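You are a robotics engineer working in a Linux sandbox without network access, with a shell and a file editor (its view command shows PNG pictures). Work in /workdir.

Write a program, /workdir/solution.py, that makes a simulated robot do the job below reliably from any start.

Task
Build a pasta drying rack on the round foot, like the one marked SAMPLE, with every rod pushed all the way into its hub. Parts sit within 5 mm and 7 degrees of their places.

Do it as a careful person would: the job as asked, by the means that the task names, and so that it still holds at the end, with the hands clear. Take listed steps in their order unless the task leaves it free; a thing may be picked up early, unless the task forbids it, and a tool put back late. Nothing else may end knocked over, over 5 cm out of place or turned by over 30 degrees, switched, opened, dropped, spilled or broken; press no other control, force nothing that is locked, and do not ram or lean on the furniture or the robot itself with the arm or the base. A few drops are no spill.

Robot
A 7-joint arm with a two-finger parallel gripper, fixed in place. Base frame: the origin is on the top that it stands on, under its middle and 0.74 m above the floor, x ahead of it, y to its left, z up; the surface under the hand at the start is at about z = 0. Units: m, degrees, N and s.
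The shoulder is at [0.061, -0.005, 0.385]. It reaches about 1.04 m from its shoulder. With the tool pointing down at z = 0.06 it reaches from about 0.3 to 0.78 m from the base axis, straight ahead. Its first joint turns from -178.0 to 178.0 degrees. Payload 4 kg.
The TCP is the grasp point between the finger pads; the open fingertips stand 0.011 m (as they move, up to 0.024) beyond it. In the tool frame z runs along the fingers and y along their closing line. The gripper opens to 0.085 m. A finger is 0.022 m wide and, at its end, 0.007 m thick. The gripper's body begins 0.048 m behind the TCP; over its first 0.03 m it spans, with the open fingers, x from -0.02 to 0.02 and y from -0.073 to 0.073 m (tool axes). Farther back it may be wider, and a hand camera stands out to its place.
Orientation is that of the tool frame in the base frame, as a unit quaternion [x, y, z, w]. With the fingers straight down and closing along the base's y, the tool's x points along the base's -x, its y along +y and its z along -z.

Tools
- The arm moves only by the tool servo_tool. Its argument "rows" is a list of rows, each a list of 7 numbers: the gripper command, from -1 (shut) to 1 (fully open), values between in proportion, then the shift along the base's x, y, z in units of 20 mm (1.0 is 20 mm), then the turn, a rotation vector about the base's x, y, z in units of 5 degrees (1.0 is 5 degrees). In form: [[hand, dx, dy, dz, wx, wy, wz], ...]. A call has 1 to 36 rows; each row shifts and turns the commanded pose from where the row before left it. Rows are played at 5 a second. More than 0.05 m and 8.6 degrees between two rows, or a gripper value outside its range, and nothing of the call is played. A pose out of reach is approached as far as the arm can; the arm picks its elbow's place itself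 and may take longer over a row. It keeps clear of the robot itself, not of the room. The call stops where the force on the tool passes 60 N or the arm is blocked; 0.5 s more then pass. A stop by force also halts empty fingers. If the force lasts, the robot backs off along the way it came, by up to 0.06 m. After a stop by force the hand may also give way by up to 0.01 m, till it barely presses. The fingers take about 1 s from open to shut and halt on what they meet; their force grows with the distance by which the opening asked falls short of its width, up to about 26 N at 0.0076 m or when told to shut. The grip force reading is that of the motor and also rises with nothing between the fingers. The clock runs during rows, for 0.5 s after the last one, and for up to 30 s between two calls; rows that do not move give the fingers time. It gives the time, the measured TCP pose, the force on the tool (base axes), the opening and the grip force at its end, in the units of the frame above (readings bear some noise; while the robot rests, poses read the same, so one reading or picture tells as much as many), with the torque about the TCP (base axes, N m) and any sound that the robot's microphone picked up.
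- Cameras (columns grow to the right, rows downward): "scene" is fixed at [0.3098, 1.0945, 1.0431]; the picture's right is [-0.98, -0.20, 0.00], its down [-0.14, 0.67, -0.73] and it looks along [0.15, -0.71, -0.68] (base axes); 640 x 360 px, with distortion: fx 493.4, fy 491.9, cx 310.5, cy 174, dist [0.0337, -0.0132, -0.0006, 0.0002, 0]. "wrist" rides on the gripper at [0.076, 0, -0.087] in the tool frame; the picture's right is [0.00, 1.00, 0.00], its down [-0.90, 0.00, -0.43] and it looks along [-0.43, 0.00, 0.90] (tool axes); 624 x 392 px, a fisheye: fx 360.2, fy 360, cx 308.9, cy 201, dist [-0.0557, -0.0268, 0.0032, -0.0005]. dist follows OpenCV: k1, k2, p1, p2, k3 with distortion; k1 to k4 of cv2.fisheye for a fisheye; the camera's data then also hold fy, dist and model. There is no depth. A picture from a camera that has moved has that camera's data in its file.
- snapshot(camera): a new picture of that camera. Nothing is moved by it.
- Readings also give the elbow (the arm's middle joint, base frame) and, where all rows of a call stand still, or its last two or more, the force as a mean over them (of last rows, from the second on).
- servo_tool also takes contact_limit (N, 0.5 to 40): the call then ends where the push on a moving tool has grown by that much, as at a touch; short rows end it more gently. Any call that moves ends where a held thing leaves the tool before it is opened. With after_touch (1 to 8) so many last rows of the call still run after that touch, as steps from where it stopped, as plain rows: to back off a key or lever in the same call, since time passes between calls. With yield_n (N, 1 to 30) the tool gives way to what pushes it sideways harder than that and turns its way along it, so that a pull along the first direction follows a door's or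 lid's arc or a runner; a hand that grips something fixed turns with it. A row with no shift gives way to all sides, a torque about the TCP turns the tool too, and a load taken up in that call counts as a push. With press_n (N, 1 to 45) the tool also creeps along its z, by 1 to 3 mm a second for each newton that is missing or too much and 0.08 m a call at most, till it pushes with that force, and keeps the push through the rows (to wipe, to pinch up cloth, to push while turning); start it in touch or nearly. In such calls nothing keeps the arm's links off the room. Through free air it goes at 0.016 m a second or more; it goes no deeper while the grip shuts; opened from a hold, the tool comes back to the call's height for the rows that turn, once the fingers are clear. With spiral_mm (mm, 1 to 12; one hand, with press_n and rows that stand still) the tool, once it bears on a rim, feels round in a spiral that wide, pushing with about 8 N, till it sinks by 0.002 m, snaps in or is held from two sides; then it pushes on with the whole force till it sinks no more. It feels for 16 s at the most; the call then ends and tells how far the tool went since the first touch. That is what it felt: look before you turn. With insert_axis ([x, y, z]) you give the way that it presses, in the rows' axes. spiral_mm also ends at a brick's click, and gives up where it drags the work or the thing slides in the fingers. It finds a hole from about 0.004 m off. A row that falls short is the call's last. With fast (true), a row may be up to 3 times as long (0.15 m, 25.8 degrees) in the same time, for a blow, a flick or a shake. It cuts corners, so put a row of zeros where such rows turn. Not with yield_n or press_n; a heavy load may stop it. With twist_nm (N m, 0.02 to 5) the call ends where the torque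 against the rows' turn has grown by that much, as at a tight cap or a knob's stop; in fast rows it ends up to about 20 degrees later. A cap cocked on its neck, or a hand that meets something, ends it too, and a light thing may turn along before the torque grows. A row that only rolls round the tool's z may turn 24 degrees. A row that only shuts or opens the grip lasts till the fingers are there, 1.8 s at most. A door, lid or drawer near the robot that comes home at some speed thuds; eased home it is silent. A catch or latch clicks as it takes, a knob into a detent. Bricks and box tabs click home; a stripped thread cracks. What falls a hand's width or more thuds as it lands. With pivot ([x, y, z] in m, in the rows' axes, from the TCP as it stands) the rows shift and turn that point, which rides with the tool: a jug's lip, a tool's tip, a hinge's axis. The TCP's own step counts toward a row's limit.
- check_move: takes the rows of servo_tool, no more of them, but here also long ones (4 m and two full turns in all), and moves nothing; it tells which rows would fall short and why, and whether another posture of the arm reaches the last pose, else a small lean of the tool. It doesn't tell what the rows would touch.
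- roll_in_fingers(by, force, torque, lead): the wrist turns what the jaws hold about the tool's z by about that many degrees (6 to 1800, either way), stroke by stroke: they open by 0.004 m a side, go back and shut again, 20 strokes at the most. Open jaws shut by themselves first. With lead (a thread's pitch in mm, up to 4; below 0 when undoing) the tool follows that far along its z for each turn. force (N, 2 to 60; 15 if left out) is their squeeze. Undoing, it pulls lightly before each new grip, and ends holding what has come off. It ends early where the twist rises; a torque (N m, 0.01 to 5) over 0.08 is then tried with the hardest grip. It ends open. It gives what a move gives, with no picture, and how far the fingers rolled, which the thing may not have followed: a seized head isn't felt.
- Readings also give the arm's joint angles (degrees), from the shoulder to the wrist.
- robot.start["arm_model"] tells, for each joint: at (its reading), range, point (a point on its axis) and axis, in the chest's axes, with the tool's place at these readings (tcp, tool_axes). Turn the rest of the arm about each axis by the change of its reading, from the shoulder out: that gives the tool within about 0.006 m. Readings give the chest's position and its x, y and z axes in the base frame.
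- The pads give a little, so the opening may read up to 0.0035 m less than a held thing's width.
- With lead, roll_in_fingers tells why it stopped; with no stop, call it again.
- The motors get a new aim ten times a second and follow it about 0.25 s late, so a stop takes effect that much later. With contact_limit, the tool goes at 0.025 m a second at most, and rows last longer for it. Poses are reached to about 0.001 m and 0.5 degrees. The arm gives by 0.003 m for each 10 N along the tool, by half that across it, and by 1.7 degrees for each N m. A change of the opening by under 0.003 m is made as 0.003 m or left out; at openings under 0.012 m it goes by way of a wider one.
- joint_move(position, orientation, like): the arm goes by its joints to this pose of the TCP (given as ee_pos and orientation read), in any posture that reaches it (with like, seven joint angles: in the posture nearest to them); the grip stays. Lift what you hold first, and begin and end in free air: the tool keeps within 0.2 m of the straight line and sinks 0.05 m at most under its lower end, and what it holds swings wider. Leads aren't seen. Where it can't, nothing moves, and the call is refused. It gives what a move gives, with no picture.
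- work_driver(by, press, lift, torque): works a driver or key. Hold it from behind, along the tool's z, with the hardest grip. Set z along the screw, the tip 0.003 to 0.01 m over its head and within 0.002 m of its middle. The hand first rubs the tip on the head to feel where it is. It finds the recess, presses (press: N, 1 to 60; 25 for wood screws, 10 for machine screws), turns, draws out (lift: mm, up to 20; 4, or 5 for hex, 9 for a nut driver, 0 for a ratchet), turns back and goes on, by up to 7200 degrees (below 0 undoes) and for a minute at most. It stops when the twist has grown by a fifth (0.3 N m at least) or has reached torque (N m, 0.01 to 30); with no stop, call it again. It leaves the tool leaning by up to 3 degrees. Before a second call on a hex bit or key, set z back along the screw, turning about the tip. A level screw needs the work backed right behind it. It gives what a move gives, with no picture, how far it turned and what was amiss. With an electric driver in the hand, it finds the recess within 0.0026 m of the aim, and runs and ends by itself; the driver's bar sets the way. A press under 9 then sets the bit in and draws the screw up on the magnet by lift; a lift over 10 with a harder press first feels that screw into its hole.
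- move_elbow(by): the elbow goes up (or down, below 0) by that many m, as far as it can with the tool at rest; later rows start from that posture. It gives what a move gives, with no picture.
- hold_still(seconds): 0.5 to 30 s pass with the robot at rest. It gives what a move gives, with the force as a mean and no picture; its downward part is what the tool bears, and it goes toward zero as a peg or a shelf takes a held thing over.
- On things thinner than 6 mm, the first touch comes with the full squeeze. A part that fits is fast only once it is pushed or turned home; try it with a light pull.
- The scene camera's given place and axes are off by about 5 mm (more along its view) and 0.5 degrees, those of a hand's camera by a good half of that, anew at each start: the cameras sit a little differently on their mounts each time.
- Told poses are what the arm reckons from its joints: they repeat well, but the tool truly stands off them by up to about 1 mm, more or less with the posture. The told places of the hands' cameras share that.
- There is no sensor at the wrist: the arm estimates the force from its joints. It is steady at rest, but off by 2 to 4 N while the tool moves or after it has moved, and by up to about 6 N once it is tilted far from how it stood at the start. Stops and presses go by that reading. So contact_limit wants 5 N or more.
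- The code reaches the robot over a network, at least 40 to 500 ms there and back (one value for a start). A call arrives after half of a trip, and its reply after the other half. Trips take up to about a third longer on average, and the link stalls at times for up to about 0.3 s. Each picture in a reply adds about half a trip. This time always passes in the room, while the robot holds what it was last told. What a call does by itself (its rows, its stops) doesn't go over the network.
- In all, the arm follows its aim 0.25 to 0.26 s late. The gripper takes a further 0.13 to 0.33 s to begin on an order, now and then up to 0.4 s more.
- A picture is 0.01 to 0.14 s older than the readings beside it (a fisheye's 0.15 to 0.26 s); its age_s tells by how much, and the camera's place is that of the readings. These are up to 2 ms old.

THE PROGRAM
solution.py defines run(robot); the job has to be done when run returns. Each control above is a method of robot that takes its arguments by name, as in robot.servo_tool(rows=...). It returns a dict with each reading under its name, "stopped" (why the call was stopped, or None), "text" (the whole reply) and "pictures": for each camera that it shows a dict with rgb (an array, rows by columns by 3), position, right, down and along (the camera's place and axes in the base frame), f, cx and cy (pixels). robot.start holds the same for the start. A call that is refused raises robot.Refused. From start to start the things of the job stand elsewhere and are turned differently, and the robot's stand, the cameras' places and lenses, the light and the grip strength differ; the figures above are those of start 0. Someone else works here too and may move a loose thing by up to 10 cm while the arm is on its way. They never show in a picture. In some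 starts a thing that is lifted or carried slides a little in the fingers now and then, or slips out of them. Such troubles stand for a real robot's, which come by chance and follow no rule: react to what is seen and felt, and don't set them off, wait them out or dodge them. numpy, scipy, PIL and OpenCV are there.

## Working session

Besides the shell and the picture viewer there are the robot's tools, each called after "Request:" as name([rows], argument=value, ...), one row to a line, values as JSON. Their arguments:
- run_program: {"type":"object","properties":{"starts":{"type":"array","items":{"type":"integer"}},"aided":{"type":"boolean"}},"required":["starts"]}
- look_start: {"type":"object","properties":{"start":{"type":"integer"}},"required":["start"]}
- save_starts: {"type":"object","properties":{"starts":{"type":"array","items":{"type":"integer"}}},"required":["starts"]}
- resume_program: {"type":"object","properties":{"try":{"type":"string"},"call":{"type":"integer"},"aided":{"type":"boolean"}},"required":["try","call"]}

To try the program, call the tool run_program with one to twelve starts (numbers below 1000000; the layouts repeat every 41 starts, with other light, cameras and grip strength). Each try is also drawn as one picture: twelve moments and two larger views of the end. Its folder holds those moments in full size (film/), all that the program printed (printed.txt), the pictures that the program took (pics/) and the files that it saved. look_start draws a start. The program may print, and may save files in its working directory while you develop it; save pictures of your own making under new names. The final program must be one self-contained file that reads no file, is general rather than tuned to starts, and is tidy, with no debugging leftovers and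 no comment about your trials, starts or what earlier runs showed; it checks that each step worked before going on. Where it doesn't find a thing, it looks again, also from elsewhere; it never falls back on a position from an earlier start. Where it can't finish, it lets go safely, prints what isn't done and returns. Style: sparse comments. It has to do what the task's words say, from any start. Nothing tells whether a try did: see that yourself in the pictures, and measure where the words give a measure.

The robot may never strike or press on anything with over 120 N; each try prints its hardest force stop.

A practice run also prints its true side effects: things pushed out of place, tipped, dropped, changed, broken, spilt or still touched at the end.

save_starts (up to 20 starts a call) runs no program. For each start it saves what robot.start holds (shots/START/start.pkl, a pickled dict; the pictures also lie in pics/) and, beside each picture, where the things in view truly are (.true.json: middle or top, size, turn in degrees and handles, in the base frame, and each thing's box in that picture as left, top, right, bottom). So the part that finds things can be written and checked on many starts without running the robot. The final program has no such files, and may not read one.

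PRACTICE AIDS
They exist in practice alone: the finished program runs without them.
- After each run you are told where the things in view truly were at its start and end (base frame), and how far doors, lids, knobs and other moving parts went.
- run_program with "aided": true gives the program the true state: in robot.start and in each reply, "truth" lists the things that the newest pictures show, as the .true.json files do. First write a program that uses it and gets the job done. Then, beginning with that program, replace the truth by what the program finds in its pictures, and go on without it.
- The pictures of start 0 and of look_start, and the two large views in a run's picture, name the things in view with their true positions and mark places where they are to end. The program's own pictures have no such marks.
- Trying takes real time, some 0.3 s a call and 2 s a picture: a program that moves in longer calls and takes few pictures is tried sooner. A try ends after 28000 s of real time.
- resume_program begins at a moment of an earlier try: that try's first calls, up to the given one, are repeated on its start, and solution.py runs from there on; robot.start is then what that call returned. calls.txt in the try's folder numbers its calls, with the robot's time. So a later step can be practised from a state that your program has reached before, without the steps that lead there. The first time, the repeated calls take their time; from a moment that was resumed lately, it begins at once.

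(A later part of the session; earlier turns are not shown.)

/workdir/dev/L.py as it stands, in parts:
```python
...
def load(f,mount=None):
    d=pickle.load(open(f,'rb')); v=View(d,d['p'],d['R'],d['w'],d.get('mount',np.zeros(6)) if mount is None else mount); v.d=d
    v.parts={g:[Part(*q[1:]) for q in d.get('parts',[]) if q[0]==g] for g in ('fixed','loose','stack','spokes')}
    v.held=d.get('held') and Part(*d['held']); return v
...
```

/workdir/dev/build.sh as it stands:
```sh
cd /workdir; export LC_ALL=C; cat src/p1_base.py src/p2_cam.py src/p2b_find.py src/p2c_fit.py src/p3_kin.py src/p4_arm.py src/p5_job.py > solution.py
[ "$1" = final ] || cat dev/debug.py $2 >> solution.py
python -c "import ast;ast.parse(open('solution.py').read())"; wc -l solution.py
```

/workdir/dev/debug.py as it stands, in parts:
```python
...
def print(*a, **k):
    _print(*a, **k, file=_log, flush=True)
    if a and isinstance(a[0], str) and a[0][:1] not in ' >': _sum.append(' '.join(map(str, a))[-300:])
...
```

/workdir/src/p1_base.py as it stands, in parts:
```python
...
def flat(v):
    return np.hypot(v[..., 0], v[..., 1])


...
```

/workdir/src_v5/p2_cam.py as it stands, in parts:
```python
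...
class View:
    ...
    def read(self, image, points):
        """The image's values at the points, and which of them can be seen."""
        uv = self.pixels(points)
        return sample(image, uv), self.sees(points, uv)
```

Request:
run_program(starts=[23,31,5,12,27,34], aided=true)

```text
start 23: the program ran to its end; ended at 2924 s after 1174 calls; force stops 0; side effects: none; picture: runs/056_start23/film.png
truly, at the start (base frame, m): round rack foot middle [0.439, -0.248, 0.02], turned 80.0 degrees; rack post middle [0.51, -0.385, 0.083], turned -93.0 degrees; rack hub middle [0.513, -0.097, 0.031], turned -17.0 degrees; drying rod middle [0.366, -0.651, 0.018], turned 101.0 degrees; drying rod middle [0.36, -0.621, 0.018], turned 101.0 degrees; drying rod middle [0.354, -0.59, 0.018], turned 101.0 degrees; drying rod middle [0.349, -0.558, 0.018], turned 101.0 degrees; rack hub middle [0.285, -0.242, 0.031], turned -61.0 degrees; drying rod middle [0.343, -0.527, 0.018], turned 101.0 degrees; drying rod middle [0.337, -0.495, 0.018], turned 101.0 degrees; drying rod middle [0.401, 0.004, 0.018], turned 92.0 degrees; drying rod middle [0.4, 0.036, 0.018], turned 92.0 degrees; rack hub middle [0.253, 0.154, 0.031], turned -28.0 degrees; drying rod middle [0.399, 0.068, 0.018], turned 92.0 degrees; drying rod middle [0.398, 0.1, 0.018], turned 92.0 degrees; drying rod middle [0.397, 0.132, 0.018], turned 92.0 degrees
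truly, at the end (base frame, m): round rack foot middle [0.438, -0.248, 0.02], turned 78.0 degrees; rack post middle [0.438, -0.248, 0.107], turned 78.0 degrees; rack hub middle [0.091, 0.108, 0.028], turned -14.0 degrees; drying rod middle [0.366, -0.653, 0.018], turned 100.0 degrees; drying rod middle [0.361, -0.623, 0.018], turned 100.0 degrees; drying rod middle [0.355, -0.275, 0.246], turned 109.0 degrees; drying rod middle [0.522, -0.219, 0.247], turned -71.0 degrees; rack hub middle [0.438, -0.248, 0.205], turned -102.0 degrees; drying rod middle [0.466, -0.331, 0.246], turned 17.0 degrees; drying rod middle [0.526, -0.262, 0.2], turned 80.0 degrees; drying rod middle [0.457, -0.161, 0.2], turned 167.0 degrees; drying rod middle [0.353, -0.227, 0.2], turned 75.0 degrees; rack hub middle [0.438, -0.247, 0.251], turned 18.0 degrees; drying rod middle [0.41, -0.164, 0.247], turned 19.0 degrees; drying rod middle [0.398, 0.1, 0.018], turned 92.0 degrees; drying rod middle [0.397, 0.132, 0.018], turned 92.0 degrees
a rod is not where it was. | the rod slipped. | the rod slid in the fingers. | the hub slipped. | a hub was not found. | a hub was not found. | a hub was not found. | a hub was not found. | found no place to look from. | a hub was not found. | a hub was not found. | a hub was not found. | a hub was not found. | Giving up: too many setbacks. | Not in place: hub, a rod of hub 3, a rod of hub 3, a rod of hub 3, a rod of hub 3, knob. | END 2924.2 pics 369

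start 31: the program ran to its end; ended at 2553 s after 1191 calls; force stops 0; side effects: dryer knob on the floor; picture: runs/056_start31/film.png
truly, at the start (base frame, m): round rack foot middle [0.34, 0.047, 0.02], turned -69.0 degrees; rack post middle [0.496, -0.096, 0.083], turned -175.0 degrees; rack hub middle [0.6, -0.008, 0.031], turned 137.0 degrees; drying rod middle [0.588, -0.336, 0.018], turned 74.0 degrees; drying rod middle [0.597, -0.307, 0.018], turned 74.0 degrees; drying rod middle [0.605, -0.276, 0.018], turned 74.0 degrees; drying rod middle [0.614, -0.245, 0.018], turned 74.0 degrees; rack hub middle [0.569, 0.119, 0.031], turned -16.0 degrees; drying rod middle [0.622, -0.214, 0.018], turned 74.0 degrees; drying rod middle [0.631, -0.184, 0.018], turned 74.0 degrees; drying rod middle [0.444, 0.318, 0.018], turned 101.0 degrees; drying rod middle [0.438, 0.349, 0.018], turned 101.0 degrees; rack hub middle [0.471, 0.195, 0.031], turned -19.0 degrees; drying rod middle [0.432, 0.381, 0.018], turned 101.0 degrees; drying rod middle [0.426, 0.412, 0.018], turned 101.0 degrees; drying rod middle [0.42, 0.444, 0.018], turned 101.0 degrees
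truly, at the end (base frame, m): round rack foot middle [0.461, 0.046, 0.02], turned -64.0 degrees; rack post middle [0.461, 0.046, 0.107], turned -154.0 degrees; rack hub middle [0.46, 0.047, 0.251], turned 146.0 degrees; drying rod middle [0.373, 0.053, 0.292], turned 86.0 degrees; drying rod middle [0.467, 0.135, 0.293], turned -4.0 degrees; drying rod middle [0.389, 0.099, 0.246], turned 54.0 degrees; drying rod middle [0.509, 0.12, 0.246], turned -33.0 degrees; rack hub middle [0.461, 0.046, 0.205], turned 26.0 degrees; drying rod middle [0.498, -0.034, 0.2], turned -155.0 degrees; drying rod middle [0.38, 0.009, 0.2], turned 115.0 degrees; drying rod middle [0.539, 0.086, 0.2], turned -64.0 degrees; drying rod middle [0.419, 0.124, 0.2], turned -153.0 degrees; rack hub middle [0.461, 0.047, 0.296], turned -4.0 degrees; drying rod middle [0.413, -0.028, 0.246], turned 148.0 degrees; drying rod middle [0.534, -0.002, 0.246], turned -123.0 degrees; drying rod middle [0.455, -0.041, 0.293], turned 177.0 degrees
the hub slipped. | the rod slipped. | the knob slipped. | a knob is not where it was. | a knob was not found. | a knob was not found. | a knob was not found. | a knob was not found. | a knob was not found. | a knob was not found. | Giving up: too many setbacks. | Not in place: knob. | END 2553.1 pics 371

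start 5: the program ran to its end; ended at 1197 s after 609 calls; force stops 0; side effects: dryer hub0 on the floor; picture: runs/056_start5/film.png
truly, at the start (base frame, m): round rack foot middle [0.275, 0.102, 0.02], turned -169.0 degrees; rack post middle [0.672, 0.036, 0.083], turned -66.0 degrees; rack hub middle [0.564, 0.154, 0.031], turned -52.0 degrees; drying rod middle [0.604, -0.134, 0.018], turned 131.0 degrees; drying rod middle [0.584, -0.111, 0.018], turned 131.0 degrees; drying rod middle [0.563, -0.087, 0.018], turned 131.0 degrees; drying rod middle [0.543, -0.063, 0.018], turned 131.0 degrees; rack hub middle [0.158, 0.24, 0.031], turned 133.0 degrees; drying rod middle [0.522, -0.038, 0.018], turned 131.0 degrees; drying rod middle [0.501, -0.014, 0.018], turned 131.0 degrees; drying rod middle [0.216, 0.429, 0.018], turned 91.0 degrees; drying rod middle [0.215, 0.461, 0.018], turned 91.0 degrees; rack hub middle [0.264, 0.336, 0.031], turned 116.0 degrees; drying rod middle [0.215, 0.493, 0.018], turned 91.0 degrees; drying rod middle [0.214, 0.525, 0.018], turned 91.0 degrees; drying rod middle [0.213, 0.557, 0.018], turned 91.0 degrees
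truly, at the end (base frame, m): round rack foot middle [0.431, 0.165, 0.02], turned -175.0 degrees; rack post middle [0.43, 0.165, 0.107], turned -85.0 degrees; rack hub middle [1.298, 0.139, -0.712], turned -83.0 degrees; drying rod middle [0.605, -0.135, 0.018], turned 131.0 degrees; drying rod middle [0.585, -0.112, 0.018], turned 131.0 degrees; drying rod middle [0.438, 0.077, 0.2], turned -173.0 degrees; drying rod middle [0.422, 0.253, 0.2], turned 6.0 degrees; rack hub middle [0.123, 0.196, 0.031], turned -121.0 degrees; drying rod middle [0.343, 0.158, 0.2], turned 95.0 degrees; drying rod middle [0.518, 0.176, 0.2], turned -80.0 degrees; drying rod middle [0.216, 0.429, 0.018], turned 91.0 degrees; drying rod middle [0.215, 0.461, 0.018], turned 91.0 degrees; rack hub middle [0.431, 0.165, 0.205], turned 5.0 degrees; drying rod middle [0.215, 0.493, 0.018], turned 91.0 degrees; drying rod middle [0.214, 0.525, 0.018], turned 91.0 degrees; drying rod middle [0.213, 0.557, 0.018], turned 91.0 degrees
the hub slipped. | a hub is not where it was. | a hub was not found. | the rod slipped. | the hub slipped. | the hub slipped. | the hub is out of reach. | the hub is out of reach. | the hub is out of reach. | the hub is out of reach. | the hub is out of reach. | the hub is out of reach. | Giving up: too many setbacks. | Not in place: hub, a rod of hub 2, a rod of hub 2, a rod of hub 2, a rod of hub 2, hub, a rod of hub 3, a rod of hub 3, a rod of hub 3, a rod of hub 3, knob. | END 1197.2 pics 200

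start 12: the program ran to its end; ended at 1136 s after 605 calls; force stops 0; side effects: dryer hub2 on the floor; picture: runs/056_start12/film.png
truly, at the start (base frame, m): round rack foot middle [0.441, 0.088, 0.02], turned 137.0 degrees; rack post middle [0.391, -0.129, 0.083], turned -62.0 degrees; rack hub middle [0.242, 0.315, 0.031], turned -151.0 degrees; drying rod middle [0.569, -0.24, 0.018], turned 91.0 degrees; drying rod middle [0.568, -0.209, 0.018], turned 91.0 degrees; drying rod middle [0.568, -0.177, 0.018], turned 91.0 degrees; drying rod middle [0.567, -0.145, 0.018], turned 91.0 degrees; rack hub middle [0.207, 0.155, 0.031], turned -108.0 degrees; drying rod middle [0.566, -0.113, 0.018], turned 91.0 degrees; drying rod middle [0.565, -0.081, 0.018], turned 91.0 degrees; drying rod middle [0.482, 0.285, 0.018], turned 125.0 degrees; drying rod middle [0.464, 0.311, 0.018], turned 125.0 degrees; rack hub middle [0.379, 0.54, 0.031], turned 91.0 degrees; drying rod middle [0.445, 0.338, 0.018], turned 125.0 degrees; drying rod middle [0.427, 0.364, 0.018], turned 125.0 degrees; drying rod middle [0.409, 0.39, 0.018], turned 125.0 degrees
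truly, at the end (base frame, m): round rack foot middle [0.442, 0.087, 0.02], turned 138.0 degrees; rack post middle [0.442, 0.087, 0.107], turned -42.0 degrees; rack hub middle [0.442, 0.087, 0.251], turned -13.0 degrees; drying rod middle [0.569, -0.24, 0.018], turned 91.0 degrees; drying rod middle [0.568, -0.209, 0.018], turned 91.0 degrees; drying rod middle [0.528, 0.068, 0.246], turned -101.0 degrees; drying rod middle [0.423, 0.001, 0.247], turned 168.0 degrees; rack hub middle [0.442, 0.087, 0.205], turned 138.0 degrees; drying rod middle [0.507, 0.028, 0.2], turned 51.0 degrees; drying rod middle [0.38, 0.024, 0.2], turned 136.0 degrees; drying rod middle [0.499, 0.155, 0.2], turned 136.0 degrees; drying rod middle [0.376, 0.145, 0.2], turned 49.0 degrees; drying rod middle [0.462, 0.173, 0.247], turned -13.0 degrees; drying rod middle [0.356, 0.107, 0.247], turned 77.0 degrees; drying rod middle [0.41, 0.389, 0.018], turned 125.0 degrees; drying rod middle [0.391, 0.416, 0.018], turned 125.0 degrees
the hub slipped. | the rod slipped. | the rod slipped. | the hub slipped. | the hub slipped. | the hub is out of reach. | the hub is out of reach. | the hub is out of reach. | the hub is out of reach. | the hub is out of reach. | the hub is out of reach. | the hub is out of reach. | Giving up: too many setbacks. | Not in place: hub, a rod of hub 3, a rod of hub 3, a rod of hub 3, a rod of hub 3, knob. | END 1136.2 pics 175

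start 27: the program ran to its end; ended at 1420 s after 680 calls; force stops 0; side effects: none; picture: runs/056_start27/film.png
truly, at the start (base frame, m): round rack foot middle [0.386, 0.239, 0.02], turned 117.0 degrees; rack post middle [0.261, 0.067, 0.083], turned 175.0 degrees; rack hub middle [0.398, 0.434, 0.031], turned 132.0 degrees; drying rod middle [0.718, 0.155, 0.018], turned 143.0 degrees; drying rod middle [0.694, 0.173, 0.018], turned 143.0 degrees; drying rod middle [0.669, 0.192, 0.018], turned 143.0 degrees; drying rod middle [0.643, 0.211, 0.018], turned 143.0 degrees; rack hub middle [-0.017, 0.257, 0.031], turned -122.0 degrees; drying rod middle [0.617, 0.23, 0.018], turned 143.0 degrees; drying rod middle [0.592, 0.25, 0.018], turned 143.0 degrees; drying rod middle [0.246, 0.493, 0.018], turned 169.0 degrees; drying rod middle [0.215, 0.499, 0.018], turned 169.0 degrees; rack hub middle [0.061, 0.359, 0.031], turned -47.0 degrees; drying rod middle [0.183, 0.505, 0.018], turned 169.0 degrees; drying rod middle [0.152, 0.511, 0.018], turned 169.0 degrees; drying rod middle [0.12, 0.518, 0.018], turned 169.0 degrees
truly, at the end (base frame, m): round rack foot middle [0.387, 0.239, 0.02], turned 118.0 degrees; rack post middle [0.387, 0.239, 0.107], turned -152.0 degrees; rack hub middle [0.387, 0.239, 0.205], turned 119.0 degrees; drying rod middle [0.722, 0.152, 0.018], turned 144.0 degrees; drying rod middle [0.431, 0.161, 0.199], turned -150.0 degrees; drying rod middle [0.434, 0.314, 0.246], turned -33.0 degrees; drying rod middle [0.345, 0.317, 0.2], turned 29.0 degrees; rack hub middle [0.813, -0.326, 0.023], turned -36.0 degrees; drying rod middle [0.311, 0.194, 0.2], turned 122.0 degrees; drying rod middle [0.466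, 0.279, 0.2], turned -62.0 degrees; drying rod middle [0.342, 0.162, 0.247], turned 150.0 degrees; drying rod middle [0.31, 0.283, 0.247], turned 61.0 degrees; rack hub middle [0.387, 0.239, 0.251], turned 59.0 degrees; drying rod middle [0.461, 0.191, 0.246], turned -124.0 degrees; drying rod middle [0.153, 0.511, 0.018], turned 169.0 degrees; drying rod middle [0.122, 0.517, 0.018], turned 169.0 degrees
the rod slid in the fingers. | the hub slipped. | the hub slipped. | the fingers met something at the hub. | the rod slid in the fingers. | the hub slipped. | the hub is out of reach. | the hub is out of reach. | the hub is out of reach. | the hub is out of reach. | the hub is out of reach. | the hub is out of reach. | the hub is out of reach. | the hub is out of reach. | Giving up: too many setbacks. | Not in place: hub, a rod of hub 3, a rod of hub 3, a rod of hub 3, a rod of hub 3, knob. | END 1419.8 pics 202

start 34: the program ran to its end; ended at 1868 s after 819 calls; force stops 0; side effects: dryer hub2 on the floor; picture: runs/056_start34/film.png
truly, at the start (base frame, m): round rack foot middle [0.23, 0.247, 0.02], turned -145.0 degrees; rack post middle [0.584, 0.006, 0.083], turned -178.0 degrees; rack hub middle [0.303, 0.514, 0.031], turned -105.0 degrees; drying rod middle [0.679, 0.129, 0.018], turned 146.0 degrees; drying rod middle [0.654, 0.146, 0.018], turned 146.0 degrees; drying rod middle [0.627, 0.163, 0.018], turned 146.0 degrees; drying rod middle [0.601, 0.181, 0.018], turned 146.0 degrees; rack hub middle [0.398, 0.456, 0.031], turned 54.0 degrees; drying rod middle [0.574, 0.199, 0.018], turned 146.0 degrees; drying rod middle [0.547, 0.216, 0.018], turned 146.0 degrees; drying rod middle [0.165, 0.394, 0.018], turned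 144.0 degrees; drying rod middle [0.14, 0.413, 0.018], turned 144.0 degrees; rack hub middle [0.409, 0.317, 0.031], turned 123.0 degrees; drying rod middle [0.114, 0.432, 0.018], turned 144.0 degrees; drying rod middle [0.088, 0.45, 0.018], turned 144.0 degrees; drying rod middle [0.062, 0.469, 0.018], turned 144.0 degrees
truly, at the end (base frame, m): round rack foot middle [0.281, 0.345, 0.02], turned -60.0 degrees; rack post middle [0.281, 0.345, 0.107], turned -59.0 degrees; rack hub middle [0.281, 0.345, 0.205], turned 121.0 degrees; drying rod middle [0.698, 0.113, 0.018], turned 145.0 degrees; drying rod middle [0.672, 0.132, 0.018], turned 144.0 degrees; drying rod middle [0.646, 0.15, 0.018], turned 145.0 degrees; drying rod middle [0.622, 0.169, 0.018], turned 144.0 degrees; rack hub middle [0.601, 0.193, 0.031], turned -2.0 degrees; drying rod middle [0.431, 0.399, 0.006], turned -58.0 degrees; drying rod middle [0.564, 0.201, 0.018], turned 144.0 degrees; drying rod middle [0.235, 0.42, 0.2], turned 31.0 degrees; drying rod middle [0.327, 0.27, 0.201], turned 31.0 degrees; rack hub middle [0.941, 1.262, -0.712], turned 11.0 degrees; drying rod middle [0.206, 0.298, 0.2], turned -59.0 degrees; drying rod middle [0.356, 0.391, 0.2], turned 122.0 degrees; drying rod middle [0.06, 0.471, 0.018], turned 144.0 degrees
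the fingers missed the foot. | the foot slipped. | the hub slipped. | the hub slipped. | the hub slipped. | a hub was not found. | the hub slipped. | a hub is not where it was. | a hub is not where it was. | a hub was not found. | a hub is not where it was. | the fingers missed the hub. | the fingers missed the hub. | a hub is not where it was. | Giving up: too many setbacks. | Not in place: hub, a rod of hub 2, a rod of hub 2, a rod of hub 2, a rod of hub 2, hub, a rod of hub 3, a rod of hub 3, a rod of hub 3, a rod of hub 3, knob. | END 1867.5 pics 280
```

```bash
cd /workdir && cat > dev/drops.py <<'EOF'
exec(open('/workdir/dev/L.py').read())
import re
for r in sys.argv[1:]:
  for d in sorted(glob.glob(f'/workdir/runs/{int(r):03d}_start*')):
    L=open(d+'/log.txt').read()
    for m in re.finditer(r'Setback: the (\w+) slipped.*\n(?:.*\n){1,3}?> on_rack \w+\[([^\]]*)\]',L):
        p=np.array(m[2].split(),float); rest=L[m.end():]; rest=rest[:re.search(r'\nSetback|\n> add_|\n> clear|\n> place',rest).start()]
        n=re.search(r'\[v(\d+)',rest); v=pickle.load(open(f'{d}/v{n[1]}.pkl','rb'))
        st=[q[2] for q in v['parts'] if q[0]=='stack']; cr=min(flat(q[2]*1e3-p) for q in v['parts'] if q[1]=='cradle')
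        f=re.findall(r'fit_fallen.*-> \[([\d.]+),\w+\[([^\]]*)\].*array\(\[([^\]]*)',rest)
        o=f and (f[-1][0][:4],round(flat(np.array(f[-1][1].split(),float)-p)),f[-1][2].split(',')[2])
        print(d[14:],m[1],'z',round(p[2]),'rack',round(flat(st[0]*1e3-p)) if st else '-','n',len(v['keys']),'cradle',round(cr),o)
EOF
python dev/drops.py 55 56
```

```text
055_start17 hub z 61 rack 258 n 0 cradle 305 ('0.85', 54, ' 1.')
055_start17 post z 75 rack 159 n 0 cradle 206 ('0.93', 46, ' -0.05')
055_start17 post z 89 rack 217 n 0 cradle 104 ('0.05', 599, '  0.98')
055_start2 rod z 220 rack 340 n 7 cradle 18 ('0.99', 17, '  0.01')
055_start2 rod z 310 rack 262 n 7 cradle 96 ('0.89', 59, ' -0.06')
055_start2 rod z 179 rack 347 n 9 cradle 44 ('0.98', 45, '  0.15')
055_start23 post z 16 rack 155 n 0 cradle 247 ('0.88', 2, '  1.')
055_start23 post z 15 rack 154 n 0 cradle 246 ('0.85', 1, '  1.')
055_start23 hub z 219 rack 50 n 0 cradle 294 ('0.97', 1, ' -1.')
055_start23 rod z 107 rack 413 n 0 cradle 118 ('0.96', 140, '  0.  ')
055_start23 rod z 273 rack 233 n 1 cradle 108 ('1.00', 28, ' 0.18')
055_start23 rod z 299 rack 245 n 5 cradle 99 ('0.98', 14, ' 0.01')
055_start23 rod z 293 rack 219 n 7 cradle 154 ('0.99', 28, ' -0.05')
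055_start31 hub z 75 rack 131 n 0 cradle 312 ('0.90', 16, ' -1.')
055_start31 rod z 152 rack 252 n 0 cradle 105 ('0.93', 12, '  0.14')
055_start36 post z 15 rack 475 n 0 cradle 197 ('0.83', 1, '  1.')
055_start36 post z 69 rack 12 n 0 cradle 214 ('0.79', 17, '  1.')
055_start36 hub z 239 rack 1 n 4 cradle 213 []
055_start36 rod z 311 rack 58 n 4 cradle 206 ('0.41', 318, '  0.18')
055_start36 rod z 362 rack 209 n 10 cradle 107 ('0.85', 11, ' 0.')
055_start9 rod z 265 rack 192 n 0 cradle 200 ('0.94', 23, '  0.01')
055_start9 rod z 160 rack 226 n 2 cradle 71 ('0.97', 38, ' -0.08')
055_start9 rod z 78 rack 262 n 2 cradle 45 ('0.78', 13, ' 0.  ')
055_start9 rod z 347 rack 262 n 7 cradle 31 ('1.00', 23, ' -0.  ')
055_start9 rod z 311 rack 243 n 7 cradle 94 ('0.98', 5, ' -0.01')
055_start9 rod z 354 rack 186 n 11 cradle 193 ('0.86', 32, ' -0.02')
055_start9 rod z 360 rack 167 n 11 cradle 218 ('0.91', 62, '  0.03')
055_start9 knob z 74 rack 271 n 12 cradle 255 ('0.10', 311, ' -1.  ')
056_start12 hub z 170 rack 150 n 0 cradle 244 ('0.94', 24, ' -0.01')
056_start12 rod z 266 rack 69 n 0 cradle 215 ('0.95', 174, ' 0.  ')
056_start12 rod z 154 rack 208 n 3 cradle 71 ('0.98', 11, ' -0.14')
056_start12 hub z 300 rack 108 n 4 cradle 171 ('0.98', 39, ' 1.')
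056_start12 hub z 327 rack 162 n 8 cradle 110 ('0.61', 152, ' 0.82')
056_start23 rod z 93 rack 417 n 0 cradle 115 ('0.90', 3, ' 0.01')
056_start23 hub z 266 rack 50 n 4 cradle 267 ('0.14', 363, ' -0.8 ')
056_start27 hub z 151 rack 287 n 4 cradle 152 ('0.96', 87, '  1.')
056_start27 hub z 233 rack 122 n 4 cradle 266 ('0.96', 73, '  0.02')
056_start27 hub z 338 rack 38 n 8 cradle 255 ('0.95', 663, ' -0.  ')
056_start31 hub z 75 rack 131 n 0 cradle 312 ('0.82', 36, ' 1.')
056_start31 rod z 222 rack 202 n 2 cradle 152 ('0.99', 20, ' -0.  ')
056_start31 knob z 337 rack 175 n 12 cradle 272 ('0.60', 449, '  0.12')
056_start34 foot z 64 rack - n 0 cradle 203 ('0.80', 7, '  1.  ')
056_start34 hub z 75 rack 173 n 0 cradle 218 ('0.90', 28, ' 1.')
056_start34 hub z 75 rack 131 n 0 cradle 248 ('0.90', 2, ' 1.')
056_start34 hub z 223 rack 91 n 0 cradle 274 ('0.26', 373, ' 0.77')
056_start34 hub z 266 rack 50 n 4 cradle 253 ('0.58', 298, ' 0.88')
056_start5 hub z 258 rack 51 n 0 cradle 228 ('0.60', 72, '  0.02')
056_start5 rod z 262 rack 66 n 3 cradle 210 ('1.00', 108, ' -0.05')
056_start5 hub z 272 rack 55 n 4 cradle 297 ('0.93', 219, ' -0.  ')
056_start5 hub z 101 rack 262 n 4 cradle 313 ('0.69', 50, ' 1.  ')
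```

```bash
cd /workdir && bash dev/build.sh
```

```text
2000 solution.py
```

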